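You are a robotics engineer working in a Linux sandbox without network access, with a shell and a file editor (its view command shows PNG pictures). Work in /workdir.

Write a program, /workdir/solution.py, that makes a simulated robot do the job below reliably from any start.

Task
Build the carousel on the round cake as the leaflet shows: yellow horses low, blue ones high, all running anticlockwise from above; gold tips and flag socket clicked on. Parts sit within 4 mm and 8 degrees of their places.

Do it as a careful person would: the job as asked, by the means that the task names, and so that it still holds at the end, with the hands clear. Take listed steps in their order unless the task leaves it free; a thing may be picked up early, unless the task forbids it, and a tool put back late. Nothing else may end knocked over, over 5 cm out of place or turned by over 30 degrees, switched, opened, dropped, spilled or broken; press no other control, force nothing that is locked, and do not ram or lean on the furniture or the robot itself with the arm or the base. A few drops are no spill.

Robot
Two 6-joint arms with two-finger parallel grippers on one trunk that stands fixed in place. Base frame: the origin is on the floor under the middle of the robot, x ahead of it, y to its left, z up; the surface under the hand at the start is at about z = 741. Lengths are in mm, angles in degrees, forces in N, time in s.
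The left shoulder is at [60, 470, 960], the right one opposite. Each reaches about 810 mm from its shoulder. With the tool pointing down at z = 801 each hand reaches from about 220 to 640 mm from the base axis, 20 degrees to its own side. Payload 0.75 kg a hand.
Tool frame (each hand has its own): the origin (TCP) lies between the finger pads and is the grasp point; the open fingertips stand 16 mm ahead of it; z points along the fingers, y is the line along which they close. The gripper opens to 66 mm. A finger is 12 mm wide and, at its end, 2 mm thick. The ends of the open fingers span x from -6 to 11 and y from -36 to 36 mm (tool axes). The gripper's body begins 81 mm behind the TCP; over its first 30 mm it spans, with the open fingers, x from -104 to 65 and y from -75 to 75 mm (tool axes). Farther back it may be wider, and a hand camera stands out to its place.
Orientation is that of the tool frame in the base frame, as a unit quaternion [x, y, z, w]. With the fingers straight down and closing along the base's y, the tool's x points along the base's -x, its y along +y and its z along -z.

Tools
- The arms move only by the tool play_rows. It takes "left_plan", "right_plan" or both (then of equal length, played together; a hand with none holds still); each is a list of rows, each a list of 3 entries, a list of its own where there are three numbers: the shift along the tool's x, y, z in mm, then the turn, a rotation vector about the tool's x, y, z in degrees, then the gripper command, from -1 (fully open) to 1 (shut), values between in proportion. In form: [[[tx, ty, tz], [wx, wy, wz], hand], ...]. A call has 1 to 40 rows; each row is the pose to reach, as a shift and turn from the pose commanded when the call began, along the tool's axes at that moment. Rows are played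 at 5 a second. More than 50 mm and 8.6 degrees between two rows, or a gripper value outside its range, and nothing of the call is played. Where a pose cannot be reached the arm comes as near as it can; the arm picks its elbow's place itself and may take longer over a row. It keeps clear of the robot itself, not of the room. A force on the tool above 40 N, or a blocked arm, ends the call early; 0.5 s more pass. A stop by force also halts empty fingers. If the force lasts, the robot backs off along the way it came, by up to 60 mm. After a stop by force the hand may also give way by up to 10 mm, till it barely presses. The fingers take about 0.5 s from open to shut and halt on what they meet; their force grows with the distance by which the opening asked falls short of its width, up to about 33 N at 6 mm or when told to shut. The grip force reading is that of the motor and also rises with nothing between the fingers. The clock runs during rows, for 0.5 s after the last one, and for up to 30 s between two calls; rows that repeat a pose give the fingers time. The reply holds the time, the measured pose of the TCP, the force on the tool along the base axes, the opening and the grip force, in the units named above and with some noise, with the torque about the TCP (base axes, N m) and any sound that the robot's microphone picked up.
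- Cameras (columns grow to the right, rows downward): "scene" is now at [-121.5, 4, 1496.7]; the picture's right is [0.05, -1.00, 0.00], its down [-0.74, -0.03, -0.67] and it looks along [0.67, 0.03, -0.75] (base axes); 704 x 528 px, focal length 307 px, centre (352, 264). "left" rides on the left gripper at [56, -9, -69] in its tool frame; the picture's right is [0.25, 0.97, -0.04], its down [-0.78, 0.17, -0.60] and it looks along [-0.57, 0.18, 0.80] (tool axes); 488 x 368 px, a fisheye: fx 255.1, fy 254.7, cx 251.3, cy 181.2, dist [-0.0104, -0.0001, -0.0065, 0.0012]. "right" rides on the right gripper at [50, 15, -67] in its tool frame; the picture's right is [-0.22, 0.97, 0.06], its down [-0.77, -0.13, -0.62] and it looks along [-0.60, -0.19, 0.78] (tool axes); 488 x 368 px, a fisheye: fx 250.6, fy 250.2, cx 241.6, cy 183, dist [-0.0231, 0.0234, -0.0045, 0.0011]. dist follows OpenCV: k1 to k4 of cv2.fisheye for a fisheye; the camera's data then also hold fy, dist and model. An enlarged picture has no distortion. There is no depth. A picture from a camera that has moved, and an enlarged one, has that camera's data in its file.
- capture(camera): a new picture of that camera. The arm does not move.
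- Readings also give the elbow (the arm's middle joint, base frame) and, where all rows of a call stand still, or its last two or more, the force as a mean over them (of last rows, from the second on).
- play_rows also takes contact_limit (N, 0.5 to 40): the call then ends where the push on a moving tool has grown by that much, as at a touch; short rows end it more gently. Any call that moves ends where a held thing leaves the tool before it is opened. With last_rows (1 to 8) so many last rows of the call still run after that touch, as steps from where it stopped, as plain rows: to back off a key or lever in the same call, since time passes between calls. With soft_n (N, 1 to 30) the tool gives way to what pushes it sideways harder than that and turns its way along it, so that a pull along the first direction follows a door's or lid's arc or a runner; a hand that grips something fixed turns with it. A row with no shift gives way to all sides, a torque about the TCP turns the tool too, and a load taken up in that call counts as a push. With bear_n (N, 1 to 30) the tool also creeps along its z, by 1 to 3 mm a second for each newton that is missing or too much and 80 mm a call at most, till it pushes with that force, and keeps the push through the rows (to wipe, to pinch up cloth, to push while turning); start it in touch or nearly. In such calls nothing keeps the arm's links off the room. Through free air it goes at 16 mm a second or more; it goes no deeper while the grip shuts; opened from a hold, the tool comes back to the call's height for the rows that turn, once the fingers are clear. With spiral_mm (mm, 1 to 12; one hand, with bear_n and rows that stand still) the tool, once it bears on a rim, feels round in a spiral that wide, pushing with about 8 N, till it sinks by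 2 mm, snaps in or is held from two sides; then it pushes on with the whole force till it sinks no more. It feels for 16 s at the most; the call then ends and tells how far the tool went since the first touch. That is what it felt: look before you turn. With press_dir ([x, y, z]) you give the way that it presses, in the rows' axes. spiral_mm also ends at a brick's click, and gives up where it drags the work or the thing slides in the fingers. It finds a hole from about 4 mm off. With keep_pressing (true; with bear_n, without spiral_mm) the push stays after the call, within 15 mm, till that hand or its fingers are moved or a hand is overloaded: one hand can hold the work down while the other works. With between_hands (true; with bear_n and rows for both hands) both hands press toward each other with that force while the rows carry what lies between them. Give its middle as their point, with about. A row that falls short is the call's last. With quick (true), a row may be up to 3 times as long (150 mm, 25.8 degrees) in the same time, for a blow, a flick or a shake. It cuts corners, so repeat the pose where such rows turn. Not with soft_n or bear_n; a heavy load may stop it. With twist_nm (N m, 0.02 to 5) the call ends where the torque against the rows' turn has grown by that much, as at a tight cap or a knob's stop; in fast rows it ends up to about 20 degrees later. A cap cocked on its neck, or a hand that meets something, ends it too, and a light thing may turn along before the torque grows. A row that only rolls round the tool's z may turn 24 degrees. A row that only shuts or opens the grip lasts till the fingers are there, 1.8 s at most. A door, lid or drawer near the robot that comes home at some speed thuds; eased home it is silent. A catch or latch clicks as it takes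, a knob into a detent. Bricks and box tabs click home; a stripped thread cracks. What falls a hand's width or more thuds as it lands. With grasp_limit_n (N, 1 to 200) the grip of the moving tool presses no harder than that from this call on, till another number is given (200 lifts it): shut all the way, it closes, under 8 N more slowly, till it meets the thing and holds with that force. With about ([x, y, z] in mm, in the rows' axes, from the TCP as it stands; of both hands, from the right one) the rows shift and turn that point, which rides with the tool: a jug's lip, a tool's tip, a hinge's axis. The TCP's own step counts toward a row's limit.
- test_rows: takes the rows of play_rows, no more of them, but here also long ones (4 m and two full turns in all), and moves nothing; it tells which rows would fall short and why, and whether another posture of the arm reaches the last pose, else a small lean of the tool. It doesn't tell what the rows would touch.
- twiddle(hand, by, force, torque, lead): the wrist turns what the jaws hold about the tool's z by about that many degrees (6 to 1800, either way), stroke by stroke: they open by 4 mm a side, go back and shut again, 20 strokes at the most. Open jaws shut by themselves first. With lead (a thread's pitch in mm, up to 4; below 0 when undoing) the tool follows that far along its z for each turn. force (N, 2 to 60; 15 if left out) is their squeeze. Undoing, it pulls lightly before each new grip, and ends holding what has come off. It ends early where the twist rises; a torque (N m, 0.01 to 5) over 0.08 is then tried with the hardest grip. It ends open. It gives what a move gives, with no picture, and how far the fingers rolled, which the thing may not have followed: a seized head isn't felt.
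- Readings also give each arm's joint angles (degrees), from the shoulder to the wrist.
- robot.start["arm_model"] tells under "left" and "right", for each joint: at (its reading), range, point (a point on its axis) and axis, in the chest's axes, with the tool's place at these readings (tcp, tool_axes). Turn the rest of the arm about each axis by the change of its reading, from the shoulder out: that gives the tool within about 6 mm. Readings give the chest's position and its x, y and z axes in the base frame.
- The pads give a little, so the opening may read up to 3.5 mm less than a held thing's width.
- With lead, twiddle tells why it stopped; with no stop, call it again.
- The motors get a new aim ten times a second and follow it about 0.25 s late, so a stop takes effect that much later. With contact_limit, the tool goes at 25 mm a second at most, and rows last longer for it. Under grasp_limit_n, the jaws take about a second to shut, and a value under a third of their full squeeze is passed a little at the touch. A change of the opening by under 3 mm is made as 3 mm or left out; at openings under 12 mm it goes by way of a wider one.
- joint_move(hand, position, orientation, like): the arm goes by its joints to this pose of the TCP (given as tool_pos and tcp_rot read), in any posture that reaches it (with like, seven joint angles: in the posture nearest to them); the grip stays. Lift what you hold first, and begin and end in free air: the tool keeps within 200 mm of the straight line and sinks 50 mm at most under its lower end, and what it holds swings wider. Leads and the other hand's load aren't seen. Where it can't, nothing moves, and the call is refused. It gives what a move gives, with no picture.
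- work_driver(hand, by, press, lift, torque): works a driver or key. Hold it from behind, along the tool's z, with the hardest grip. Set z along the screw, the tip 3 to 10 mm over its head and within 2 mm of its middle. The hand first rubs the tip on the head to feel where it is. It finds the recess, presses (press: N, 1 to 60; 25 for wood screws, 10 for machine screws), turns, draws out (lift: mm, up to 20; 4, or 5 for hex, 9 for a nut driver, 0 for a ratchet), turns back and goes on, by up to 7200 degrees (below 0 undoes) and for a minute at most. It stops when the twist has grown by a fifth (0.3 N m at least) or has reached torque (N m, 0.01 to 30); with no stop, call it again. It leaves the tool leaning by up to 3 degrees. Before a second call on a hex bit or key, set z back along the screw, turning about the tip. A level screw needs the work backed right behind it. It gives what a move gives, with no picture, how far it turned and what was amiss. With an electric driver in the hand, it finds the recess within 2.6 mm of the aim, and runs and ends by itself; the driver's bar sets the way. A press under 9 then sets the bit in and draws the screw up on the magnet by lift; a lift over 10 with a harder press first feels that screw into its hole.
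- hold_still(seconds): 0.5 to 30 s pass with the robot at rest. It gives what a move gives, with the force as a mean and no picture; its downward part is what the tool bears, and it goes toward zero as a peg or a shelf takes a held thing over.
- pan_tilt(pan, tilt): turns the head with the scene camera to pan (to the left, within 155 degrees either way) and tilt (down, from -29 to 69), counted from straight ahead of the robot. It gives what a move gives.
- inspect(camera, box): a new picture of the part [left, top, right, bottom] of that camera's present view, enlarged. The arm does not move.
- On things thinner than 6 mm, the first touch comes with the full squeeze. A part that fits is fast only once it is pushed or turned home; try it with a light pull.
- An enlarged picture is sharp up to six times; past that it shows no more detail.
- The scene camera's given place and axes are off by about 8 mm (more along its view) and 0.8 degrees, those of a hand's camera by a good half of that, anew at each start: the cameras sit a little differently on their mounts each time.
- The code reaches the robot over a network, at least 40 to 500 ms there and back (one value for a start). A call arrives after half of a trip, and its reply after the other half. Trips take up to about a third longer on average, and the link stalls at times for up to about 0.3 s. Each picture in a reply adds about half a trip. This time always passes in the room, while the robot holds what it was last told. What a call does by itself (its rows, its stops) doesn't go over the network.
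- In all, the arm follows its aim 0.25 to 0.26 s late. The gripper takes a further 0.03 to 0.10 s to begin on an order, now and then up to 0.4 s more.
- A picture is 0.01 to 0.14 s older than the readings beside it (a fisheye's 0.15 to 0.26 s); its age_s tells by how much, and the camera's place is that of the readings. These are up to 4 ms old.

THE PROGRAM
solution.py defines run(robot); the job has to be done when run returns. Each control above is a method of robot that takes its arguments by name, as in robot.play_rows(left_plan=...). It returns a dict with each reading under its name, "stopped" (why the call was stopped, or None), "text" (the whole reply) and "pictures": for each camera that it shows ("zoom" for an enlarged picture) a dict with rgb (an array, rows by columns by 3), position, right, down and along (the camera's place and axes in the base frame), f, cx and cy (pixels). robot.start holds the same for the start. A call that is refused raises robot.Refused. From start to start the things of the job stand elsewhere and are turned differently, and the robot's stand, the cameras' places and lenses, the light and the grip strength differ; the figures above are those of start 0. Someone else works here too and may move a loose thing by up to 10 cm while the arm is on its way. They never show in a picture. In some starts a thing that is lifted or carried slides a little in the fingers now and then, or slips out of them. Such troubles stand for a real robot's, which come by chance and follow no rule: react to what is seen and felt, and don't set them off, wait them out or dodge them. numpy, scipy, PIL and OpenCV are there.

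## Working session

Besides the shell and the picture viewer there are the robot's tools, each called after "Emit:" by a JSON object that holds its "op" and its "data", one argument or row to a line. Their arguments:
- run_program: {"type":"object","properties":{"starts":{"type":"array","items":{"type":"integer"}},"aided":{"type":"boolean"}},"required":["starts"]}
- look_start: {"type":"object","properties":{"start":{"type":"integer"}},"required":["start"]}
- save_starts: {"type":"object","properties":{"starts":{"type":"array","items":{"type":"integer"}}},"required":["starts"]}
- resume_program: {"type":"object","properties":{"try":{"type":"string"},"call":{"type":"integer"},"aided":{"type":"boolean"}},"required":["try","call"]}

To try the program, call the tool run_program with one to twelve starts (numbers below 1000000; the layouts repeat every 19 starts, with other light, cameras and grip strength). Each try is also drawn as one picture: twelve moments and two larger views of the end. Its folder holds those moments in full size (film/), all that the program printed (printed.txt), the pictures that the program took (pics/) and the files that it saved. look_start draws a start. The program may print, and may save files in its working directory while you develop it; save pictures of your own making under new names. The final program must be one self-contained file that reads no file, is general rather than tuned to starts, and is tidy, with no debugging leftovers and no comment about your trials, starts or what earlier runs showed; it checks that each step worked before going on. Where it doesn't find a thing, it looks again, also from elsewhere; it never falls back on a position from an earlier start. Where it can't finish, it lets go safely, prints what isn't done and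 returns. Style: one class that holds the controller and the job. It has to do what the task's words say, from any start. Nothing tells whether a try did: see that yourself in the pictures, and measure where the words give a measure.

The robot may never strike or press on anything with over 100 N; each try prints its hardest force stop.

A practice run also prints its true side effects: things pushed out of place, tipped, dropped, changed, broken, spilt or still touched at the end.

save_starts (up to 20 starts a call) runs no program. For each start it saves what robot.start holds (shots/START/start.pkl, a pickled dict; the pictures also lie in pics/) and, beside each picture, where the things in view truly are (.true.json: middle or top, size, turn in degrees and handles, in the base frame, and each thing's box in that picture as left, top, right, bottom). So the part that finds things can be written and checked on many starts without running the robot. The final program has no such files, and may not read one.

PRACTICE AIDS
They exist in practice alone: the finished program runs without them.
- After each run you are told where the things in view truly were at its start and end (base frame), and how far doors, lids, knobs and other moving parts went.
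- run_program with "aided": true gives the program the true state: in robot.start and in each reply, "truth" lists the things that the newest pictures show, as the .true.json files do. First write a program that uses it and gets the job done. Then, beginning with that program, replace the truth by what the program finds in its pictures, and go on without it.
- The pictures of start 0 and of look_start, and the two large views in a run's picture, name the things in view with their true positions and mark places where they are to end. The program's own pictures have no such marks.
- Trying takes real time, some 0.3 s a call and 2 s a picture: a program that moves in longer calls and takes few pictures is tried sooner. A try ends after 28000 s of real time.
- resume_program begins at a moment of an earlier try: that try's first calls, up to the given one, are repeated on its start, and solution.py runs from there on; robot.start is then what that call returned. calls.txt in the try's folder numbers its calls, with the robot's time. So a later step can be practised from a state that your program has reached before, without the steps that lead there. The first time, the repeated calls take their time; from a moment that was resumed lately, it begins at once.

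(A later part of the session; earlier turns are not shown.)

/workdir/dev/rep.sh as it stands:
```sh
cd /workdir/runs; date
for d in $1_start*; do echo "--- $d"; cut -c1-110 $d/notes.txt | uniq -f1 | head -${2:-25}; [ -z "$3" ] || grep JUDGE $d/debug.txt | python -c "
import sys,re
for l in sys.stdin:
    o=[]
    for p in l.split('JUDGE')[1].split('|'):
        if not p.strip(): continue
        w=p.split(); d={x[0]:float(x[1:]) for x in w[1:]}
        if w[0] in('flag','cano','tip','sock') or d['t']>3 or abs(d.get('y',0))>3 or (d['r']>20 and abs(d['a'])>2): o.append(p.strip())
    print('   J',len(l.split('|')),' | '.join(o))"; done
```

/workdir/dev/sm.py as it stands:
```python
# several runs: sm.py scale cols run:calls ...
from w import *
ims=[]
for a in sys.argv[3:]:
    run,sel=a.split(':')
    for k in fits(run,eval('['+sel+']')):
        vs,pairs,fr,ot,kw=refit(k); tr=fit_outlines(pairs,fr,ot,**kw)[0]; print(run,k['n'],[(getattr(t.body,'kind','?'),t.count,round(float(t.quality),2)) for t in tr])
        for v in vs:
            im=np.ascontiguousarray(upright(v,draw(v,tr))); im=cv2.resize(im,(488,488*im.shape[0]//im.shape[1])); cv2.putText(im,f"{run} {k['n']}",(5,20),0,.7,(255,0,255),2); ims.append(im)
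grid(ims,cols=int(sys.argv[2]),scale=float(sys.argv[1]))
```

Emit:
{"op": "run_program", "data": {
  "starts": [117,106,121,124,103,102,57,58,59,60,61,62],
  "aided": true
}}

```text
start 117: the program ran to its end; ended at 1936 s after 1059 calls; force stops 0; side effects: none; picture: runs/035_start117/film.png
truly, at the start (base frame, mm): round mint cake middle [437.0, 11.0, 784.0], turned -3.0 degrees; striped column middle [370.0, -214.0, 844.0], turned -46.0 degrees; carousel pole middle [672.0, 326.0, 824.0], turned -115.0 degrees; short spacer middle [587.0, 299.0, 776.0], turned 50.0 degrees; sugar horse middle [462.0, 373.0, 793.0], turned -103.0 degrees; carousel pole middle [645.0, 268.0, 824.0], turned -116.0 degrees; tall spacer middle [619.0, 350.0, 786.0], turned 10.0 degrees; sugar horse middle [519.0, 385.0, 793.0], turned -147.0 degrees; carousel pole middle [618.0, 219.0, 824.0], turned -147.0 degrees; short spacer middle [530.0, 265.0, 776.0], turned -104.0 degrees; sugar horse middle [473.0, 276.0, 793.0], turned -146.0 degrees; carousel pole middle [590.0, 166.0, 824.0], turned -115.0 degrees; tall spacer middle [521.0, 178.0, 786.0], turned 6.0 degrees; sugar horse middle [411.0, 258.0, 793.0], turned -43.0 degrees; carousel canopy middle [469.0, -315.0, 791.0], turned 147.0 degrees; sugar flag middle [345.0, -386.0, 777.0], turned -83.0 degrees
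truly, at the end (base frame, mm): round mint cake middle [437.0, 11.0, 784.0], turned -3.0 degrees; striped column middle [436.0, 11.0, 878.0], turned 53.0 degrees; carousel pole middle [393.0, 60.0, 858.0], turned -127.0 degrees; short spacer middle [485.0, 54.0, 825.0], turned -9.0 degrees; sugar horse middle [485.0, 54.0, 856.0], turned 132.0 degrees; carousel pole middle [485.0, 54.0, 858.0], turned -149.0 degrees; tall spacer middle [480.0, -37.0, 835.0], turned -83.0 degrees; sugar horse middle [393.0, 60.0, 876.0], turned -144.0 degrees; carousel pole middle [389.0, -33.0, 858.0], turned -172.0 degrees; short spacer middle [388.0, -33.0, 825.0], turned 3.0 degrees; sugar horse middle [388.0, -32.0, 856.0], turned -49.0 degrees; carousel pole middle [481.0, -37.0, 858.0], turned -149.0 degrees; tall spacer middle [393.0, 60.0, 835.0], turned -23.0 degrees; sugar horse middle [481.0, -37.0, 876.0], turned 50.0 degrees; carousel canopy middle [437.0, 11.0, 936.0], turned -93.0 degrees; sugar flag middle [436.0, 15.0, 1004.0], turned 91.0 degrees
2 notes

start 106: the program ran to its end; ended at 2152 s after 1027 calls; force stops 0; side effects: none; picture: runs/035_start106/film.png
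truly, at the start (base frame, mm): round mint cake middle [428.0, -76.0, 783.0], turned -12.0 degrees; striped column middle [337.0, -275.0, 840.0], turned 91.0 degrees; carousel pole middle [545.0, 342.0, 822.0], turned -89.0 degrees; short spacer middle [271.0, -299.0, 776.0], turned 101.0 degrees; sugar horse middle [387.0, 329.0, 792.0], turned -82.0 degrees; carousel pole middle [547.0, 281.0, 822.0], turned -89.0 degrees; tall spacer middle [472.0, 322.0, 786.0], turned 54.0 degrees; sugar horse middle [315.0, 187.0, 792.0], turned -102.0 degrees; carousel pole middle [548.0, 224.0, 822.0], turned -89.0 degrees; short spacer middle [451.0, 271.0, 776.0], turned -65.0 degrees; sugar horse middle [345.0, 314.0, 792.0], turned -68.0 degrees; carousel pole middle [543.0, 172.0, 822.0], turned -98.0 degrees; tall spacer middle [481.0, 155.0, 786.0], turned -155.0 degrees; sugar horse middle [397.0, 220.0, 792.0], turned -166.0 degrees; carousel canopy middle [453.0, -341.0, 790.0], turned -1.0 degrees; sugar flag middle [358.0, -438.0, 777.0], turned -82.0 degrees
truly, at the end (base frame, mm): round mint cake middle [428.0, -76.0, 783.0], turned -12.0 degrees; striped column middle [429.0, -76.0, 872.0], turned 134.0 degrees; carousel pole middle [480.0, -43.0, 854.0], turned -92.0 degrees; short spacer middle [376.0, -110.0, 823.0], turned -12.0 degrees; sugar horse middle [377.0, -109.0, 851.0], turned -56.0 degrees; carousel pole middle [377.0, -109.0, 854.0], turned -92.0 degrees; tall spacer middle [395.0, -24.0, 832.0], turned 35.0 degrees; sugar horse middle [395.0, -24.0, 870.0], turned -145.0 degrees; carousel pole middle [461.0, -128.0, 854.0], turned -159.0 degrees; short spacer middle [480.0, -43.0, 823.0], turned 169.0 degrees; sugar horse middle [480.0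, -44.0, 851.0], turned 123.0 degrees; carousel pole middle [395.0, -24.0, 854.0], turned -111.0 degrees; tall spacer middle [461.0, -128.0, 832.0], turned 149.0 degrees; sugar horse middle [461.0, -128.0, 870.0], turned 30.0 degrees; carousel canopy middle [429.0, -76.0, 928.0], turned 78.0 degrees; sugar flag middle [429.0, -72.0, 991.0], turned 78.0 degrees
2 notes

start 121: the program ran to its end; ended at 2146 s after 1057 calls; force stops 0; side effects: none; picture: runs/035_start121/film.png
truly, at the start (base frame, mm): round mint cake middle [454.0, 42.0, 770.0], turned -171.0 degrees; striped column middle [425.0, -234.0, 828.0], turned -93.0 degrees; carousel pole middle [503.0, 447.0, 809.0], turned -95.0 degrees; short spacer middle [440.0, 388.0, 763.0], turned 151.0 degrees; sugar horse middle [303.0, 434.0, 779.0], turned -43.0 degrees; carousel pole middle [497.0, 390.0, 809.0], turned -95.0 degrees; tall spacer middle [422.0, 427.0, 773.0], turned 57.0 degrees; sugar horse middle [363.0, 422.0, 779.0], turned -94.0 degrees; carousel pole middle [492.0, 332.0, 809.0], turned -95.0 degrees; short spacer middle [416.0, 359.0, 763.0], turned 7.0 degrees; sugar horse middle [329.0, 326.0, 779.0], turned 111.0 degrees; carousel pole middle [486.0, 275.0, 809.0], turned -95.0 degrees; tall spacer middle [386.0, 282.0, 773.0], turned -177.0 degrees; sugar horse middle [278.0, 299.0, 779.0], turned -14.0 degrees; carousel canopy middle [549.0, -311.0, 777.0], turned -148.0 degrees; sugar flag middle [419.0, -401.0, 764.0], turned -92.0 degrees
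truly, at the end (base frame, mm): round mint cake middle [454.0, 42.0, 770.0], turned -171.0 degrees; striped column middle [454.0, 42.0, 861.0], turned 17.0 degrees; carousel pole middle [417.0, -9.0, 842.0], turned 178.0 degrees; short spacer middle [504.0, 5.0, 810.0], turned -13.0 degrees; sugar horse middle [504.0, 4.0, 839.0], turned 57.0 degrees; carousel pole middle [504.0, 5.0, 842.0], turned 155.0 degrees; tall spacer middle [491.0, 92.0, 820.0], turned 51.0 degrees; sugar horse middle [417.0, -9.0, 859.0], turned -36.0 degrees; carousel pole middle [491.0, 92.0, 842.0], turned -92.0 degrees; short spacer middle [404.0, 79.0, 810.0], turned 91.0 degrees; sugar horse middle [404.0, 79.0, 839.0], turned -129.0 degrees; carousel pole middle [403.0, 79.0, 842.0], turned -137.0 degrees; tall spacer middle [417.0, -9.0, 820.0], turned -36.0 degrees; sugar horse middle [491.0, 92.0, 859.0], turned 142.0 degrees; carousel canopy middle [455.0, 41.0, 917.0], turned -171.0 degrees; sugar flag middle [457.0, 42.0, 982.0], turned 10.0 degrees
5 notes

start 124: the program ran to its end; ended at 2327 s after 1274 calls; force stops 0; side effects: none; picture: runs/035_start124/film.png
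truly, at the start (base frame, mm): round mint cake middle [502.0, 51.0, 788.0], turned -4.0 degrees; striped column middle [449.0, -168.0, 847.0], turned 164.0 degrees; carousel pole middle [579.0, 501.0, 827.0], turned -61.0 degrees; short spacer middle [481.0, 435.0, 780.0], turned 53.0 degrees; sugar horse middle [357.0, 473.0, 796.0], turned -3.0 degrees; carousel pole middle [579.0, 443.0, 827.0], turned -105.0 degrees; tall spacer middle [514.0, 472.0, 790.0], turned 127.0 degrees; sugar horse middle [409.0, 459.0, 796.0], turned -90.0 degrees; carousel pole middle [577.0, 383.0, 827.0], turned -89.0 degrees; short spacer middle [513.0, 379.0, 780.0], turned -36.0 degrees; sugar horse middle [371.0, 357.0, 796.0], turned -127.0 degrees; carousel pole middle [576.0, 325.0, 827.0], turned -93.0 degrees; tall spacer middle [487.0, 349.0, 790.0], turned 136.0 degrees; sugar horse middle [426.0, 376.0, 796.0], turned 66.0 degrees; carousel canopy middle [571.0, -232.0, 795.0], turned 16.0 degrees; sugar flag middle [451.0, -338.0, 781.0], turned -89.0 degrees
truly, at the end (base frame, mm): round mint cake middle [509.0, 52.0, 788.0], turned -7.0 degrees; striped column middle [509.0, 52.0, 880.0], turned 118.0 degrees; carousel pole middle [459.0, 12.0, 861.0], turned -85.0 degrees; short spacer middle [559.0, 90.0, 828.0], turned 113.0 degrees; sugar horse middle [458.0, 13.0, 858.0], turned -55.0 degrees; carousel pole middle [560.0, 91.0, 861.0], turned 140.0 degrees; tall spacer middle [549.0, 2.0, 838.0], turned 156.0 degrees; sugar horse middle [549.0, 1.0, 878.0], turned 36.0 degrees; carousel pole middle [549.0, 1.0, 861.0], turned -58.0 degrees; short spacer middle [459.0, 12.0, 828.0], turned 158.0 degrees; sugar horse middle [559.0, 90.0, 858.0], turned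 129.0 degrees; carousel pole middle [469.0, 102.0, 861.0], turned -109.0 degrees; tall spacer middle [469.0, 101.0, 838.0], turned -3.0 degrees; sugar horse middle [470.0, 102.0, 878.0], turned -142.0 degrees; carousel canopy middle [509.0, 51.0, 937.0], turned 83.0 degrees; sugar flag middle [509.0, 48.0, 1003.0], turned -95.0 degrees
15 notes

start 103: the program ran to its end; ended at 1823 s after 1085 calls; force stops 0; side effects: none; picture: runs/035_start103/film.png
truly, at the start (base frame, mm): round mint cake middle [510.0, -9.0, 769.0], turned 178.0 degrees; striped column middle [361.0, -254.0, 825.0], turned 87.0 degrees; carousel pole middle [671.0, 396.0, 807.0], turned -99.0 degrees; short spacer middle [569.0, 346.0, 762.0], turned 170.0 degrees; sugar horse middle [466.0, 395.0, 777.0], turned -94.0 degrees; carousel pole middle [663.0, 338.0, 807.0], turned -72.0 degrees; tall spacer middle [580.0, 402.0, 771.0], turned 155.0 degrees; sugar horse middle [509.0, 391.0, 777.0], turned 79.0 degrees; carousel pole middle [654.0, 282.0, 807.0], turned -65.0 degrees; short spacer middle [594.0, 288.0, 762.0], turned -141.0 degrees; sugar horse middle [491.0, 269.0, 777.0], turned 119.0 degrees; carousel pole middle [639.0, 228.0, 807.0], turned -90.0 degrees; tall spacer middle [566.0, 263.0, 771.0], turned -178.0 degrees; sugar horse middle [437.0, 288.0, 777.0], turned -84.0 degrees; carousel canopy middle [471.0, -335.0, 776.0], turned -79.0 degrees; sugar flag middle [345.0, -417.0, 762.0], turned -83.0 degrees
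truly, at the end (base frame, mm): round mint cake middle [510.0, -9.0, 769.0], turned 178.0 degrees; striped column middle [510.0, -9.0, 857.0], turned 165.0 degrees; carousel pole middle [555.0, 33.0, 839.0], turned -124.0 degrees; short spacer middle [465.0, -51.0, 808.0], turned 145.0 degrees; sugar horse middle [466.0, -51.0, 836.0], turned -48.0 degrees; carousel pole middle [553.0, -54.0, 839.0], turned -147.0 degrees; tall spacer middle [552.0, -54.0, 817.0], turned -20.0 degrees; sugar horse middle [552.0, -54.0, 855.0], turned 37.0 degrees; carousel pole middle [469.0, 37.0, 839.0], turned -145.0 degrees; short spacer middle [556.0, 32.0, 808.0], turned -178.0 degrees; sugar horse middle [556.0, 32.0, 836.0], turned 135.0 degrees; carousel pole middle [466.0, -51.0, 839.0], turned -169.0 degrees; tall spacer middle [469.0, 36.0, 817.0], turned 165.0 degrees; sugar horse middle [469.0, 36.0, 855.0], turned -135.0 degrees; carousel canopy middle [511.0, -9.0, 912.0], turned -92.0 degrees; sugar flag middle [509.0, -6.0, 976.0], turned 90.0 degrees
2 notes

start 102: the program ran to its end; ended at 1742 s after 1019 calls; force stops 0; side effects: none; picture: runs/035_start102/film.png
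truly, at the start (base frame, mm): round mint cake middle [454.0, 42.0, 770.0], turned -171.0 degrees; striped column middle [425.0, -234.0, 828.0], turned -93.0 degrees; carousel pole middle [503.0, 447.0, 809.0], turned -95.0 degrees; short spacer middle [440.0, 388.0, 763.0], turned 151.0 degrees; sugar horse middle [303.0, 434.0, 779.0], turned -43.0 degrees; carousel pole middle [497.0, 390.0, 809.0], turned -95.0 degrees; tall spacer middle [422.0, 427.0, 773.0], turned 57.0 degrees; sugar horse middle [363.0, 422.0, 779.0], turned -94.0 degrees; carousel pole middle [492.0, 332.0, 809.0], turned -95.0 degrees; short spacer middle [416.0, 359.0, 763.0], turned 7.0 degrees; sugar horse middle [329.0, 326.0, 779.0], turned 111.0 degrees; carousel pole middle [486.0, 275.0, 809.0], turned -95.0 degrees; tall spacer middle [386.0, 282.0, 773.0], turned -177.0 degrees; sugar horse middle [278.0, 299.0, 779.0], turned -14.0 degrees; carousel canopy middle [549.0, -311.0, 777.0], turned -148.0 degrees; sugar flag middle [419.0, -401.0, 764.0], turned -92.0 degrees
truly, at the end (base frame, mm): round mint cake middle [454.0, 42.0, 770.0], turned -171.0 degrees; striped column middle [454.0, 42.0, 861.0], turned 14.0 degrees; carousel pole middle [418.0, -9.0, 842.0], turned 178.0 degrees; short spacer middle [506.0, 5.0, 810.0], turned -14.0 degrees; sugar horse middle [506.0, 5.0, 839.0], turned 54.0 degrees; carousel pole middle [506.0, 6.0, 842.0], turned 155.0 degrees; tall spacer middle [491.0, 92.0, 820.0], turned 52.0 degrees; sugar horse middle [418.0, -9.0, 859.0], turned -37.0 degrees; carousel pole middle [491.0, 92.0, 842.0], turned -92.0 degrees; short spacer middle [404.0, 79.0, 810.0], turned 11.0 degrees; sugar horse middle [404.0, 79.0, 839.0], turned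 -127.0 degrees; carousel pole middle [404.0, 79.0, 842.0], turned -136.0 degrees; tall spacer middle [418.0, -9.0, 820.0], turned -37.0 degrees; sugar horse middle [492.0, 92.0, 859.0], turned 142.0 degrees; carousel canopy middle [455.0, 42.0, 917.0], turned -170.0 degrees; sugar flag middle [458.0, 41.0, 982.0], turned 9.0 degrees
4 notes

start 57: the program ran to its end; ended at 2072 s after 1058 calls; force stops 0; side effects: none; picture: runs/035_start57/film.png
truly, at the start (base frame, mm): round mint cake middle [489.0, 93.0, 779.0], turned 83.0 degrees; striped column middle [442.0, -189.0, 836.0], turned 117.0 degrees; carousel pole middle [512.0, 507.0, 818.0], turned -80.0 degrees; short spacer middle [466.0, 428.0, 772.0], turned -29.0 degrees; sugar horse middle [395.0, 431.0, 788.0], turned 153.0 degrees; carousel pole middle [523.0, 446.0, 818.0], turned -80.0 degrees; tall spacer middle [466.0, 486.0, 782.0], turned 106.0 degrees; sugar horse middle [318.0, 433.0, 788.0], turned 76.0 degrees; carousel pole middle [532.0, 390.0, 818.0], turned -80.0 degrees; short spacer middle [442.0, 383.0, 772.0], turned 142.0 degrees; sugar horse middle [337.0, 332.0, 788.0], turned -50.0 degrees; carousel pole middle [536.0, 337.0, 818.0], turned -80.0 degrees; tall spacer middle [456.0, 324.0, 782.0], turned 118.0 degrees; sugar horse middle [395.0, 324.0, 788.0], turned -50.0 degrees; carousel canopy middle [571.0, -259.0, 786.0], turned 77.0 degrees; sugar flag middle [457.0, -353.0, 773.0], turned -85.0 degrees
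truly, at the end (base frame, mm): round mint cake middle [489.0, 93.0, 779.0], turned 83.0 degrees; striped column middle [489.0, 93.0, 869.0], turned 171.0 degrees; carousel pole middle [451.0, 142.0, 850.0], turned -17.0 degrees; short spacer middle [537.0, 131.0, 819.0], turned 118.0 degrees; sugar horse middle [537.0, 131.0, 848.0], turned 129.0 degrees; carousel pole middle [527.0, 45.0, 850.0], turned -103.0 degrees; tall spacer middle [451.0, 142.0, 828.0], turned 52.0 degrees; sugar horse middle [451.0, 142.0, 867.0], turned -141.0 degrees; carousel pole middle [440.0, 55.0, 850.0], turned -128.0 degrees; short spacer middle [440.0, 55.0, 819.0], turned -81.0 degrees; sugar horse middle [440.0, 55.0, 848.0], turned -53.0 degrees; carousel pole middle [537.0, 131.0, 850.0], turned 141.0 degrees; tall spacer middle [526.0, 45.0, 828.0], turned -102.0 degrees; sugar horse middle [526.0, 44.0, 867.0], turned 38.0 degrees; carousel canopy middle [489.0, 92.0, 924.0], turned 83.0 degrees; sugar flag middle [488.0, 89.0, 989.0], turned -96.0 degrees
2 notes

start 58: the program ran to its end; ended at 1904 s after 1070 calls; force stops 0; side effects: none; picture: runs/035_start58/film.png
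truly, at the start (base frame, mm): round mint cake middle [458.0, -52.0, 769.0], turned 98.0 degrees; striped column middle [467.0, -253.0, 826.0], turned 116.0 degrees; carousel pole middle [646.0, 241.0, 807.0], turned -115.0 degrees; short spacer middle [559.0, 239.0, 762.0], turned 2.0 degrees; sugar horse middle [456.0, 303.0, 778.0], turned -118.0 degrees; carousel pole middle [618.0, 190.0, 807.0], turned -153.0 degrees; tall spacer middle [568.0, 289.0, 772.0], turned 26.0 degrees; sugar horse middle [378.0, 189.0, 778.0], turned 97.0 degrees; carousel pole middle [597.0, 134.0, 807.0], turned -132.0 degrees; short spacer middle [515.0, 143.0, 762.0], turned -107.0 degrees; sugar horse middle [512.0, 290.0, 778.0], turned -62.0 degrees; carousel pole middle [570.0, 88.0, 807.0], turned -115.0 degrees; tall spacer middle [520.0, 106.0, 772.0], turned -135.0 degrees; sugar horse middle [439.0, 187.0, 778.0], turned -135.0 degrees; carousel canopy middle [548.0, -369.0, 776.0], turned -67.0 degrees; sugar flag middle [401.0, -403.0, 763.0], turned -111.0 degrees
truly, at the end (base frame, mm): round mint cake middle [458.0, -52.0, 769.0], turned 98.0 degrees; striped column middle [458.0, -51.0, 858.0], turned 43.0 degrees; carousel pole middle [495.0, -3.0, 839.0], turned -138.0 degrees; short spacer middle [409.0, -15.0, 808.0], turned -146.0 degrees; sugar horse middle [409.0, -15.0, 837.0], turned -128.0 degrees; carousel pole middle [421.0, -101.0, 839.0], turned 155.0 degrees; tall spacer middle [422.0, -102.0, 818.0], turned 87.0 degrees; sugar horse middle [422.0, -102.0, 856.0], turned -31.0 degrees; carousel pole middle [409.0, -15.0, 839.0], turned 155.0 degrees; short spacer middle [508.0, -89.0, 808.0], turned -32.0 degrees; sugar horse middle [507.0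, -89.0, 837.0], turned 55.0 degrees; sugar horse middle [495.0, -3.0, 856.0], turned 150.0 degrees; carousel canopy middle [458.0, -52.0, 913.0], turned 8.0 degrees; sugar flag middle [454.0, -52.0, 977.0], turned -171.0 degrees; pole tip middle [509.0, -90.0, 910.0], turned -53.0 degrees; pole tip middle [409.0, -15.0, 910.0], turned 124.0 degrees
2 notes

start 59: the program ran to its end; ended at 1915 s after 1047 calls; force stops 0; side effects: none; picture: runs/035_start59/film.png
truly, at the start (base frame, mm): round mint cake middle [391.0, 51.0, 781.0], turned -75.0 degrees; striped column middle [375.0, -213.0, 838.0], turned -177.0 degrees; carousel pole middle [464.0, 460.0, 820.0], turned -76.0 degrees; short spacer middle [390.0, 371.0, 773.0], turned 17.0 degrees; sugar horse middle [349.0, 395.0, 789.0], turned -142.0 degrees; carousel pole middle [478.0, 404.0, 820.0], turned -76.0 degrees; tall spacer middle [382.0, 436.0, 783.0], turned -58.0 degrees; sugar horse middle [259.0, 380.0, 789.0], turned -152.0 degrees; carousel pole middle [493.0, 348.0, 820.0], turned -76.0 degrees; short spacer middle [423.0, 308.0, 773.0], turned 148.0 degrees; sugar horse middle [290.0, 289.0, 789.0], turned 130.0 degrees; carousel pole middle [507.0, 292.0, 820.0], turned -72.0 degrees; tall spacer middle [444.0, 283.0, 783.0], turned 100.0 degrees; sugar horse middle [357.0, 285.0, 789.0], turned 166.0 degrees; carousel canopy middle [490.0, -250.0, 788.0], turned -102.0 degrees; sugar flag middle [405.0, -377.0, 774.0], turned -83.0 degrees
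truly, at the end (base frame, mm): round mint cake middle [391.0, 51.0, 781.0], turned -75.0 degrees; striped column middle [391.0, 51.0, 871.0], turned -64.0 degrees; carousel pole middle [422.0, 105.0, 852.0], turned -106.0 degrees; short spacer middle [446.0, 19.0, 821.0], turned -148.0 degrees; sugar horse middle [446.0, 19.0, 850.0], turned 61.0 degrees; carousel pole middle [337.0, 81.0, 852.0], turned 118.0 degrees; tall spacer middle [422.0, 105.0, 830.0], turned 135.0 degrees; sugar horse middle [361.0, -3.0, 869.0], turned -36.0 degrees; carousel pole middle [446.0, 20.0, 852.0], turned 141.0 degrees; short spacer middle [337.0, 83.0, 821.0], turned -131.0 degrees; sugar horse middle [337.0, 82.0, 850.0], turned -118.0 degrees; carousel pole middle [361.0, -4.0, 852.0], turned -131.0 degrees; tall spacer middle [360.0, -3.0, 830.0], turned 54.0 degrees; sugar horse middle [423.0, 105.0, 869.0], turned 149.0 degrees; carousel canopy middle [391.0, 50.0, 928.0], turned 19.0 degrees; sugar flag middle [395.0, 52.0, 993.0], turned 15.0 degrees
4 notes

start 60: the program ran to its end; ended at 1872 s after 1030 calls; force stops 0; side effects: none; picture: runs/035_start60/film.png
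truly, at the start (base frame, mm): round mint cake middle [437.0, 11.0, 784.0], turned -3.0 degrees; striped column middle [370.0, -214.0, 844.0], turned -46.0 degrees; carousel pole middle [672.0, 326.0, 824.0], turned -115.0 degrees; short spacer middle [587.0, 299.0, 776.0], turned 50.0 degrees; sugar horse middle [462.0, 373.0, 793.0], turned -103.0 degrees; carousel pole middle [645.0, 268.0, 824.0], turned -116.0 degrees; tall spacer middle [619.0, 350.0, 786.0], turned 10.0 degrees; sugar horse middle [519.0, 385.0, 793.0], turned -147.0 degrees; carousel pole middle [618.0, 219.0, 824.0], turned -147.0 degrees; short spacer middle [530.0, 265.0, 776.0], turned -104.0 degrees; sugar horse middle [473.0, 276.0, 793.0], turned -146.0 degrees; carousel pole middle [590.0, 166.0, 824.0], turned -115.0 degrees; tall spacer middle [521.0, 178.0, 786.0], turned 6.0 degrees; sugar horse middle [411.0, 258.0, 793.0], turned -43.0 degrees; carousel canopy middle [469.0, -315.0, 791.0], turned 147.0 degrees; sugar flag middle [345.0, -386.0, 777.0], turned -83.0 degrees
truly, at the end (base frame, mm): round mint cake middle [437.0, 11.0, 784.0], turned -3.0 degrees; striped column middle [437.0, 12.0, 878.0], turned 57.0 degrees; carousel pole middle [485.0, 55.0, 858.0], turned 143.0 degrees; short spacer middle [485.0, 56.0, 825.0], turned -28.0 degrees; sugar horse middle [485.0, 55.0, 856.0], turned 131.0 degrees; carousel pole middle [480.0, -37.0, 858.0], turned -172.0 degrees; tall spacer middle [480.0, -37.0, 835.0], turned -80.0 degrees; sugar horse middle [393.0, 60.0, 876.0], turned -142.0 degrees; carousel pole middle [393.0, 60.0, 858.0], turned -103.0 degrees; short spacer middle [388.0, -32.0, 825.0], turned -14.0 degrees; sugar horse middle [388.0, -32.0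, 856.0], turned -50.0 degrees; carousel pole middle [388.0, -32.0, 858.0], turned -149.0 degrees; tall spacer middle [393.0, 60.0, 835.0], turned -23.0 degrees; sugar horse middle [480.0, -37.0, 876.0], turned 40.0 degrees; carousel canopy middle [438.0, 12.0, 936.0], turned -93.0 degrees; sugar flag middle [437.0, 16.0, 1004.0], turned 87.0 degrees
2 notes

start 61: the program ran to its end; ended at 1729 s after 1074 calls; force stops 0; side effects: none; picture: runs/035_start61/film.png
truly, at the start (base frame, mm): round mint cake middle [481.0, -22.0, 784.0], turned -104.0 degrees; striped column middle [355.0, -247.0, 841.0], turned 95.0 degrees; carousel pole middle [643.0, 318.0, 822.0], turned -108.0 degrees; sugar horse middle [501.0, 356.0, 793.0], turned -61.0 degrees; carousel pole middle [618.0, 267.0, 822.0], turned -115.0 degrees; tall spacer middle [554.0, 357.0, 787.0], turned 31.0 degrees; sugar horse middle [432.0, 372.0, 793.0], turned 166.0 degrees; carousel pole middle [594.0, 216.0, 822.0], turned -115.0 degrees; short spacer middle [527.0, 264.0, 777.0], turned -177.0 degrees; sugar horse middle [389.0, 283.0, 793.0], turned -167.0 degrees; carousel pole middle [570.0, 165.0, 822.0], turned -114.0 degrees; tall spacer middle [504.0, 209.0, 787.0], turned 19.0 degrees; sugar horse middle [461.0, 243.0, 793.0], turned -179.0 degrees; carousel canopy middle [444.0, -346.0, 791.0], turned 79.0 degrees; sugar flag middle [324.0, -407.0, 778.0], turned -101.0 degrees; pole tip middle [318.0, -227.0, 779.0], turned -95.0 degrees
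truly, at the end (base frame, mm): round mint cake middle [481.0, -22.0, 784.0], turned -104.0 degrees; striped column middle [481.0, -23.0, 873.0], turned 56.0 degrees; carousel pole middle [428.0, -54.0, 855.0], turned -152.0 degrees; short spacer middle [534.0, 9.0, 823.0], turned -19.0 degrees; sugar horse middle [428.0, -54.0, 852.0], turned -59.0 degrees; sugar horse middle [450.0, 29.0, 871.0], turned -157.0 degrees; short spacer middle [428.0, -54.0, 823.0], turned -136.0 degrees; sugar horse middle [534.0, 8.0, 852.0], turned 122.0 degrees; tall spacer middle [449.0, 29.0, 833.0], turned 53.0 degrees; sugar horse middle [513.0, -74.0, 871.0], turned 25.0 degrees; carousel canopy middle [481.0, -23.0, 928.0], turned 77.0 degrees; sugar flag middle [480.0, -19.0, 992.0], turned 77.0 degrees; pole tip middle [535.0, 7.0, 925.0], turned -44.0 degrees; pole tip middle [450.0, 28.0, 925.0], turned 131.0 degrees; pole tip middle [512.0, -74.0, 925.0], turned 15.0 degrees; pole tip middle [428.0, -54.0, 925.0], turned -89.0 degrees
4 notes

start 62: the program ran to its end; ended at 2466 s after 1151 calls; force stops 0; side effects: horse on the floor; picture: runs/035_start62/film.png
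truly, at the start (base frame, mm): round mint cake middle [467.0, 72.0, 782.0], turned 118.0 degrees; striped column middle [505.0, -203.0, 840.0], turned 46.0 degrees; carousel pole middle [630.0, 463.0, 821.0], turned -97.0 degrees; short spacer middle [544.0, 412.0, 775.0], turned -175.0 degrees; sugar horse middle [419.0, 410.0, 790.0], turned 167.0 degrees; carousel pole middle [636.0, 405.0, 821.0], turned -86.0 degrees; tall spacer middle [575.0, 448.0, 784.0], turned 11.0 degrees; sugar horse middle [500.0, 398.0, 790.0], turned 99.0 degrees; carousel pole middle [640.0, 347.0, 821.0], turned -86.0 degrees; short spacer middle [568.0, 360.0, 775.0], turned 101.0 degrees; sugar horse middle [506.0, 292.0, 790.0], turned -9.0 degrees; carousel pole middle [645.0, 289.0, 821.0], turned -86.0 degrees; tall spacer middle [573.0, 272.0, 784.0], turned 101.0 degrees; sugar horse middle [408.0, 320.0, 790.0], turned -93.0 degrees; carousel canopy middle [612.0, -290.0, 789.0], turned 63.0 degrees; sugar flag middle [472.0, -369.0, 775.0], turned -96.0 degrees
truly, at the end (base frame, mm): round mint cake middle [467.0, 72.0, 782.0], turned 118.0 degrees; striped column middle [467.0, 72.0, 873.0], turned 122.0 degrees; carousel pole middle [408.0, 89.0, 854.0], turned 129.0 degrees; short spacer middle [408.0, 90.0, 822.0], turned -92.0 degrees; sugar horse middle [31.0, 283.0, 9.0], turned 74.0 degrees; carousel pole middle [450.0, 12.0, 854.0], turned -138.0 degrees; tall spacer middle [450.0, 12.0, 832.0], turned 66.0 degrees; sugar horse middle [500.0, 398.0, 790.0], turned 99.0 degrees; carousel pole middle [528.0, 55.0, 854.0], turned 162.0 degrees; short spacer middle [528.0, 55.0, 822.0], turned 84.0 degrees; sugar horse middle [528.0, 54.0, 852.0], turned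 73.0 degrees; carousel pole middle [485.0, 132.0, 854.0], turned -28.0 degrees; tall spacer middle [485.0, 133.0, 832.0], turned 103.0 degrees; sugar horse middle [408.0, 320.0, 790.0], turned -93.0 degrees; carousel canopy middle [612.0, -290.0, 789.0], turned 63.0 degrees; sugar flag middle [472.0, -369.0, 775.0], turned -96.0 degrees
30 notes
```

```bash
cd /workdir/dev; sh rep.sh 035 32 1
```

```text
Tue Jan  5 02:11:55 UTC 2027
--- 035_start102
358 SOUND 358 heard: thud
854 tip: the right arm found no free way
1018 The carousel is built.
1019 DONE 20 1741.4
   J 15 cano r1 a36 z147 t0 y1 | flag r4 a22 z212 t5 y0
--- 035_start103
1084 The carousel is built.
1085 DONE 20 1822.5
   J 15 hors r62 a0 z86 t0 y-6 | cano r1 a-43 z143 t0 y0 | flag r3 a-25 z207 t4 y2
--- 035_start106
1026 The carousel is built.
1027 DONE 20 2150.7
   J 15 cano r1 a-33 z145 t0 y0 | flag r4 a43 z208 t5 y0
--- 035_start117
1058 The carousel is built.
1059 DONE 20 1935.5
   J 15 hors r66 a-0 z92 t0 y-6 | hors r65 a1 z92 t0 y8 | cano r0 a-42 z152 t0 y0 | flag r4 a-28 z220 t5 y4
--- 035_start121
474 lose short spacer [416. 361. 757.] look_at_part
474 spot short spacer [366. 353. 757.] up 1.0 like 0.46 q 0.77 merit 0.90
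474 short spacer: the short spacer is not where it was seen
1056 The carousel is built.
1057 DONE 20 2145.4
   J 15 cano r1 a-9 z147 t0 y0 | flag r3 a36 z212 t1 y1
--- 035_start124
198 pole: the pole stuck on its way down
314 cake 0 [0. 0. 0. 0. 0. 0.]
316 cake 13 [ 6.7  1.3  0.   0.   0.  -2.4]
1073 lose tip [ 398. -320.  774.] look_at_part
1073 spot tip [ 470. -281.  782.] up 0.0 like 0.69 q 0.93 merit 1.15
1073 tip: the tip is not where it was seen
1081 lose tip [ 468. -279.  782.] look_at_part
1081 spot tip [ 475. -274.  774.] up 1.0 like 0.67 q 0.78 merit 1.11
1081 tip: the tip is not where it was seen
1176 lose socket [ 429. -269.  774.] grip
1176 socket: the fingers did not close on the socket
1181 spot socket [ 414. -255.  774.] up 1.0 like 0.81 q 1.00 merit 1.36
1273 The carousel is built.
1274 DONE 20 2326.5
   J 15 cano r1 a-38 z149 t0 y0 | flag r4 a-38 z215 t5 y2
--- 035_start57
1057 The carousel is built.
1058 DONE 20 2070.9
   J 15 cano r1 a-38 z145 t0 y0 | flag r4 a38 z210 t5 y1
--- 035_start58
1069 The carousel is built.
1070 DONE 20 1903.4
   J 15 hors r62 a1 z87 t0 y6 | hors r61 a-0 z87 t0 y7 | cano r0 a37 z144 t0 y0 | flag r4 a37 z208 t5 y1
--- 035_start59
1019 BAD tip [-0.1 -0.9  4.6  1.3 -1.  -0. ] [0.9 1.  0.7]
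1042 corrected tip
1046 The carousel is built.
1047 DONE 20 1914.4
   J 15 hors r62 a1 z88 t1 y-6 | cano r1 a30 z147 t0 y4 | flag r4 a44 z212 t5 y0
--- 035_start60
1029 The carousel is built.
1030 DONE 20 1871.1
   J 15 hors r66 a-0 z92 t0 y-4 | cano r1 a3 z152 t0 y0 | flag r5 a-42 z220 t5 y0
--- 035_start61
840 lose tip [ 280. -389.  770.] survey
840 spot tip [ 322. -344.  770.] up 1.0 like 0.79 q 1.00 merit 1.34
1073 The carousel is built.
1074 DONE 20 1728.6
   J 15 hors r60 a0 z87 t0 y-8 | hors r61 a1 z87 t0 y-6 | cano r1 a-31 z144 t0 y1 | flag r3 a-13 z208 t4 y1 | tip r61 a-3 z141 t1
--- 035_start62
578 SOUND 578 heard: thud
594 lose yellow horse [400.  93. 830.] check_seat
594 yellow horse: the yellow horse is not in its place
617 BOARDS 617 [(array([519., 373.]), np.float64(1.0)), (array([ 536., -288.]), np.float64(0.99))]
667 search yellow horse missing 1 cpu 53.3
667 yellow horse: no yellow horse was found
686 BOARDS 686 [(array([519., 373.]), np.float64(1.0)), (array([ 536., -288.]), np.float64(0.99))]
736 search yellow horse missing 1 cpu 50.3
736 yellow horse: no yellow horse was found
755 BOARDS 755 [(array([519., 373.]), np.float64(1.0)), (array([ 536., -288.]), np.float64(0.99))]
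805 search yellow horse missing 1 cpu 54.7
805 yellow horse: no yellow horse was found
824 BOARDS 824 [(array([519., 373.]), np.float64(1.0)), (array([ 536., -288.]), np.float64(0.99))]
874 search yellow horse missing 1 cpu 56.1
874 yellow horse: no yellow horse was found
893 BOARDS 893 [(array([519., 373.]), np.float64(1.0)), (array([ 536., -288.]), np.float64(0.99))]
943 search yellow horse missing 1 cpu 50.1
943 yellow horse: no yellow horse was found
962 BOARDS 962 [(array([519., 373.]), np.float64(1.0)), (array([ 536., -288.]), np.float64(0.99))]
1012 search yellow horse missing 1 cpu 52.1
1012 yellow horse: no yellow horse was found
1031 BOARDS 1031 [(array([519., 373.]), np.float64(1.0)), (array([ 536., -288.]), np.float64(0.99))]
1081 search yellow horse missing 1 cpu 52.0
1081 yellow horse: no yellow horse was found
1100 BOARDS 1100 [(array([519., 373.]), np.float64(1.0)), (array([ 536., -288.]), np.float64(0.99))]
1150 search yellow horse missing 1 cpu 52.4
1150 yellow horse: no yellow horse was found
1150 Giving up: the yellow horse could not be fitted.
1150 Not done: a yellow horse is not fitted; a blue horse is not fitted; a blue horse is not fitted; a canopy 
1151 DONE 10 2465.0
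   J 10 
```

```bash
cd /workdir/dev; cat hy.py; python hy.py 117 61 58 103 59 60 102 106 121 124 57
```

```text
# horse yaws: own estimate and truth at placement, estimates at the reviews, truth at the end
import sys,re,glob
for d in sorted(sum([glob.glob(f'/workdir/runs/{p}_start*') for p in sys.argv[1:]],[])):
    L=open(d+'/debug.txt').read().splitlines(); kind=None; ends=[]; revs=[]; J=''
    for l in L:
        if l.startswith('=='): kind=l
        if l.startswith('  end') and 'horse' in kind: v=re.findall(r'-?\d+\.\d*',l); ends.append((float(v[5]),float(v[11]) if len(v)>11 else None))
        if re.match('(  rev|BAD) .* horse',l): revs.append(float(re.findall(r'-?\d+\.\d*',l)[5]))
        if 'JUDGE' in l: J=re.findall(r'hors[^|]* y(-?\d+)',l)
    print(d[14:],[e[0] for e in ends],[e[1] and round(e[1]%90) for e in ends],revs[:4],revs[-4:],' '.join(J))
```

```bash
cd /workdir/runs; grep -n -A22 "== 5[3-7]. yellow" 035_start62/debug.txt | tail -42 | cut -c1-150; cat ../dev/pl.py
```

```text
115:== 542 yellow horse left cost 6.1 tilt 0 at [409. 412. 770.] cpu 0.3
116-  p 545 [409.9 411.9 770.1] [-0.3 -0.2 -0.4  0.1 -0.  -0. ] [0.98]
117-  p 549 [409.8 412.  770.1] [-0.3 -0.2 -0.1  0.1  0.1 -0. ] [0.97]
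118- took 555 12.3 [ 0.8 -0.1  0.5  0.2  0.1 -0.2] [0.94]
119-  j 560 [-4.5 -0.3 20.5] [-0.8  0.8] [0.9 0.9 0.6 1. ] [ 0.7 -0.1  0.6  0.3  0.2 -0.2]
120-  j 567 [8.2 4.3 1.2] [-0.8  0.3] [0.9 0.9 0.6 1. ] [ 0.6 -0.1  0.6  0.1  0.1 -0.2]
121-  j 571 [-0.1  0.7  4.7] [-0.5  0.2] [0.9 0.9 0.5 1. ] [ 0.6 -0.1  0.7  0.1  0.1 -0.1]
122-  j 574 [ 0.7  0.5 -4.6] [-0.6  0.3] [0.9 0.9 0.6 1. ] [ 0.7 -0.1  0.6  0.1  0.1 -0.1]
123-  SOUND 578 heard: thud
124-lose yellow horse [400.  93. 830.] check_seat
125-yellow horse: the yellow horse is not in its place
126-  vb 1.03 1.1
127- survey 601 {'yellow horse': 1} cpu 0.4
128-BOARDS 617 [(array([519., 373.]), np.float64(1.0)), (array([ 536., -288.]), np.float64(0.99))]
129-  vb 1.0 1.0
130- survey 619 {'yellow horse': 1} cpu 0.4
131-search yellow horse missing 1 cpu 53.3
132-yellow horse: no yellow horse was found
133-  vb 1.0 0.99
134- survey 670 {'yellow horse': 1} cpu 0.5
135-BOARDS 686 [(array([519., 373.]), np.float64(1.0)), (array([ 536., -288.]), np.float64(0.99))]
136-  vb 1.0 0.99
137- survey 688 {'yellow horse': 1} cpu 0.5
from w import *
L=load(sys.argv[1]); a,b=int(sys.argv[2]),int(sys.argv[3])
for t,k in L:
    if t=='play' and a<=k['n']<=b: print(k['n'],k['h'][0],k['by'],tool_pose(k['h'],k['q'])[:3,3].round(1),(k['q']-k['cmd'][-1]-sag(k['h'],k['q'])).round(1),k['w'],k['F'], *( [k['q'].round()] if len(sys.argv)>4 else []))
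```

```bash
cd /workdir/dev; python hy.py 035 033; python pl.py 62 555 582 q; python sm.py 0.55 4 62:560,567,571,574 || cat sm.py
```

```text
033_start104 [0.4, 0.4, 2.8, 0.1] [82, 82, 84, 82] [0.1, -0.4, 2.5, 0.4] [3.7, 0.2, 2.0, 3.5] 0 2 5 4
033_start105 [-0.4, 0.4, -0.5, 0.0] [41, 41, 40, 41] [0.2, 0.2, -0.5, 0.1] [2.7, -0.1, -3.3, 1.6] -1 1 1 -3
033_start106 [0.6, 0.8, -0.0, -0.1] [33, 32, 32, 32] [1.3, 0.6, -0.3, -0.0] [0.2, -2.4, 1.4, 4.0] -3 4 0 2
033_start117 [] [] [] [] 
033_start38 [-0.2, -0.2, -0.6, 0.8] [38, 37, 37, 39] [0.0, -0.6, -0.7, 0.8] [1.3, 0.2, -1.8, -1.5] 1 -2 0 -1
033_start40 [-0.5, 0.2, 0.1, 0.1] [60, 60, 60, 60] [-0.1, 0.2, 0.1, 0.2] [-0.2, -2.6, 0.3, 0.9] 0 0 -3 1
033_start53 [0.0, 1.1, 0.6, -1.1] [38, 38, 38, 37] [0.3, 0.1, 0.6, -1.0] [0.9, 0.5, 0.2, 3.3] 1 4 1 1
033_start54 [0.2, -0.3, 0.1, 0.3] [14, 13, 14, 14] [0.6, -0.5, 0.1, 0.2] [-1.6, 0.2, -2.2, 1.5] 0 1 -2 -2
033_start55 [0.1, -0.1, -0.2, 1.0] [16, 15, 16, 16] [0.3, -0.5, -0.3, 0.2] [1.9, -0.6, -2.5, -1.0] -1 -3 1 -1
033_start56 [0.4, 0.1, -0.9, 0.1] [62, 61, 60, 62] [1.3, -0.5, -0.7, 0.4] [1.5, -1.3, -0.4, 1.9] 1 0 -1 2
035_start102 [-2.9, -0.3, 1.8, -0.2] [54, 54, 56, 54] [0.1, -0.5, 1.9, -0.1] [0.1, -0.5, 1.9, -0.1] 0 -1 -1 -2
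035_start103 [0.6, 0.3, 0.4, -0.2] [43, 42, 43, 42] [0.7, -0.1, 0.3, -0.1] [0.7, -0.1, 0.3, -0.1] -1 -6 2 2
035_start106 [0.2, 0.5, 0.3, -0.1] [33, 32, 33, 32] [1.1, 0.4, 0.3, 0.0] [1.1, 0.4, 0.3, 0.0] 1 2 0 -3
035_start117 [-0.4, -0.4, -0.5, 0.4] [41, 42, 42, 41] [-0.5, 0.1, -0.3, -0.7] [-0.5, 0.1, -0.3, -0.7] 0 -6 -1 8
035_start121 [-0.8, 0.8, 0.9, 0.1] [54, 54, 55, 54] [0.0, 0.0, 0.7, 0.3] [0.0, 0.0, 0.7, 0.3] 3 0 -3 -2
035_start124 [-0.4, 0.1, -0.3, 0.2] [38, 38, 38, 38] [0.3, 0.2, 0.4, 0.2] [0.3, 0.2, 0.4, 0.2] -3 -2 1 0
035_start57 [-0.7, -0.2, -0.3, 0.5] [38, 38, 38, 39] [-0.1, -0.2, -0.6, 0.4] [-0.1, -0.2, -0.6, 0.4] 1 1 -1 0
035_start58 [-0.3, 0.1, -0.2, 0.1] [54, 54, 54, 54] [0.7, -0.1, -0.4, 0.2] [0.7, -0.1, -0.4, 0.2] -1 6 2 7
035_start59 [0.1, -0.1, 0.2, 0.3] [60, 60, 60, 61] [0.4, -0.3, -0.4, 0.4] [0.4, -0.3, -0.4, 0.4] 1 -6 2 -1
035_start60 [-0.2, 0.1, -0.9, 0.5] [42, 42, 42, 42] [-0.2, 0.1, -0.2, 0.3] [-0.2, 0.1, -0.2, 0.3] -1 -4 -2 -2
035_start61 [-1.0, 0.2, 0.6, -0.5] [31, 31, 32, 31] [0.7, 0.2, 0.4, -0.4] [0.7, 0.2, 0.4, -0.4] 0 -8 1 -6
035_start62 [-0.9] [74] [] [] 0
556 r open_to [ 243.4 -469.4 1117.1] [ 0.2 -0.2 -0.4 -0.  -0.   0.1] 66.0 [-0.4, 0.0, 3.1] [  0. -35. 110.  -0. 100.   0.]
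557 r glide [313.9  20.5 966.9] [-0.2 -0.6  0.1  0.5  0.4 -0.8] 66.0 [-1.9, -9.4, 1.7] [ 76.  21.  98. -73.  40.  97.]
558 l glide [399.6  74.5 982.2] [-0.1 -0.3 -0.1  0.1 -0.2  0.3] 12.3 [5.0, -7.1, 3.3] [ -50.   32.   58.    2.   86. -121.]
561 l step [403.4  76.7 962.8] [-0.2 -0.4 -0.1  0.1  0.4 -0.3] 12.3 [-8.9, 9.8, -2.2] [ -50.   34.   59.    2.   85. -120.]
562 l step [406.5  72.6 967.6] [ 0.2  0.6  0.3  0.1 -0.3 -0.1] 12.3 [4.0, -5.4, -2.6] [ -50.   33.   59.    2.   84. -120.]
563 l step [404.3  75.3 965.2] [ 0.1  0.2 -0.3  0.1 -0.1  0.1] 12.3 [7.7, -9.8, 2.6] [ -50.   33.   59.    2.   85. -120.]
564 l step [404.2  75.2 966.5] [0.2 0.3 0.3 0.1 0.3 0.1] 12.3 [-4.8, 5.1, -5.1] [ -50.   33.   59.    2.   85. -120.]
565 l step [404.9  74.8 964.4] [ 0.2  0.1  0.   0.1 -0.2  0.1] 12.3 [9.0, -10.4, 2.6] [ -50.   33.   59.    2.   84. -120.]
568 l step [395.8  69.3 968.1] [ 0.1  0.5  0.2  0.1 -0.4  0.2] 12.3 [11.0, -12.7, 2.3] [ -51.   33.   59.    2.   85. -121.]
569 l step [396.1  70.8 968.4] [-0.2 -0.7  0.7 -0.1 -0.2  0.1] 12.3 [-8.7, 9.1, -3.4] [ -51.   33.   59.    2.   85. -121.]
572 l step [396.6  70.2 958.7] [ 0.2 -0.7 -0.4  0.   0.   0.1] 12.3 [2.6, -1.7, 3.7] [ -51.   33.   61.    2.   83. -121.]
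575 l step [397.6  69.  946.3] [-0.3 -1.3 -0.6  0.2 -0.   0.2] 12.3 [2.4, -4.0, 9.6] [ -51.   33.   63.    2.   81. -121.]
576 l step [394.8  73.6 917.2] [-0.4 -0.5  0.1  0.1  0.4 -0.2] 12.3 [-8.3, 8.1, -0.3] [ -51.   35.   66.    2.   78. -121.]
577 l step [393.9  69.9 905.9] [-0.8 -0.9 -0.7 -0.1  0.7 -0.5] 12.3 [-0.8, -2.7, 6.7] [ -51.   35.   68.    2.   75. -121.]
578 l open_to [398.7  74.1 902.2] [-0.1 -0.6 -0.4 -0.1  0.3  0.1] 22.2 [-2.4, 1.7, 2.9] [ -50.   35.   68.    2.   75. -121.]
579 l step [397.9  74.9 955. ] [ 0.   0.6  0.9  0.  -0.2  0.1] 22.2 [-0.7, 0.6, -5.5] [ -50.   33.   61.    2.   84. -121.]
582 l glide [ 242.6  469.2 1121. ] [-0.5  0.2 -0.5  0.2 -0.1 -0.6] 22.2 [4.3, -1.3, 5.9] [ -0. -35. 110.   0. 100.  -0.]
62 560 [('yellow horse', 184, 0.9), ('yellow horse', 223, 0.92), ('pole', 52, 0.63), ('pole', 119, 0.97)]
62 567 [('yellow horse', 184, 0.94), ('yellow horse', 229, 0.91), ('pole', 28, 0.56), ('pole', 132, 0.95)]
62 571 [('yellow horse', 184, 0.94), ('yellow horse', 220, 0.91), ('pole', 34, 0.51), ('pole', 127, 0.96)]
62 574 [('yellow horse', 184, 0.94), ('yellow horse', 226, 0.95), ('pole', 18, 0.64), ('pole', 92, 1.0)]
```

View /workdir/tmp/a.png

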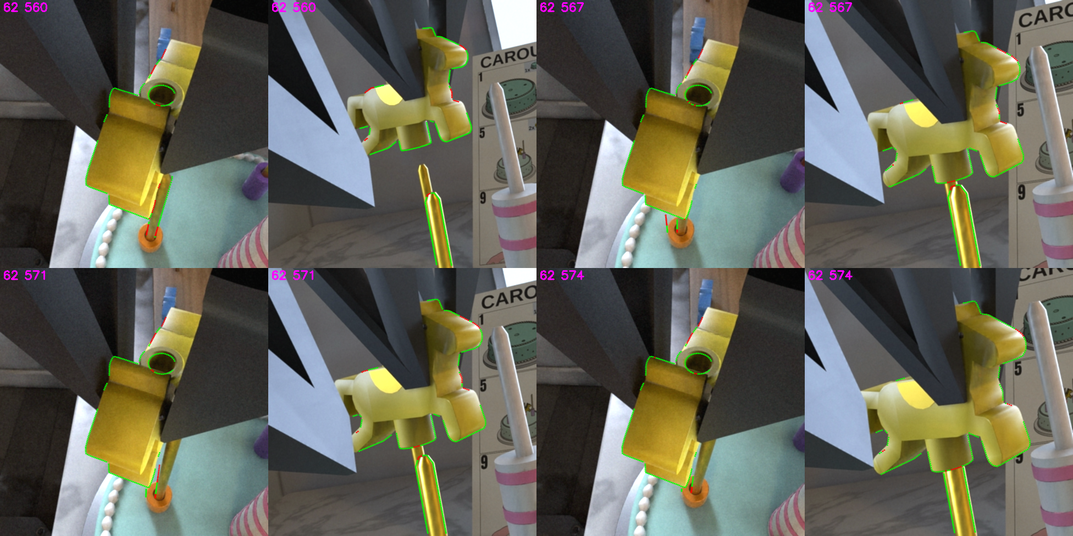

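```bash
cd /workdir/runs; ls 035_start61/pics | tail -5; grep -E "CHECKPOINT" 035_start61/debug.txt | tail -9;  grep -E "CHECKPOINT" 035_start117/debug.txt | tail -9; grep -E "CHECKPOINT" 035_start58/debug.txt | tail -9; sed -n '/== 1[67]. pole/,/CHECKPOINT pole 3/p' 035_start124/debug.txt | cut -c1-140 | head -70
```

```text
990_zoom.png
993_zoom.json
993_zoom.png
997_zoom.json
997_zoom.png
CHECKPOINT column 743 1226.8
CHECKPOINT canopy 790 1281.3
CHECKPOINT tip 832 1346.2
CHECKPOINT tip 874 1412.2
CHECKPOINT tip 922 1483.2
CHECKPOINT tip 977 1572.0
CHECKPOINT socket 1021 1634.9
CHECKPOINT flag 1058 1690.8
CHECKPOINT canopy 1073 1728.6
CHECKPOINT column 738 1358.9
CHECKPOINT canopy 798 1441.0
CHECKPOINT tip 838 1518.1
CHECKPOINT tip 877 1591.7
CHECKPOINT tip 915 1664.6
CHECKPOINT tip 959 1742.0
CHECKPOINT socket 1005 1818.3
CHECKPOINT flag 1043 1885.7
CHECKPOINT canopy 1058 1935.5
CHECKPOINT column 727 1334.1
CHECKPOINT canopy 810 1440.1
CHECKPOINT tip 847 1508.1
CHECKPOINT tip 885 1572.9
CHECKPOINT tip 934 1655.4
CHECKPOINT tip 976 1729.3
CHECKPOINT socket 1019 1802.8
CHECKPOINT flag 1054 1861.9
CHECKPOINT canopy 1069 1903.4
```

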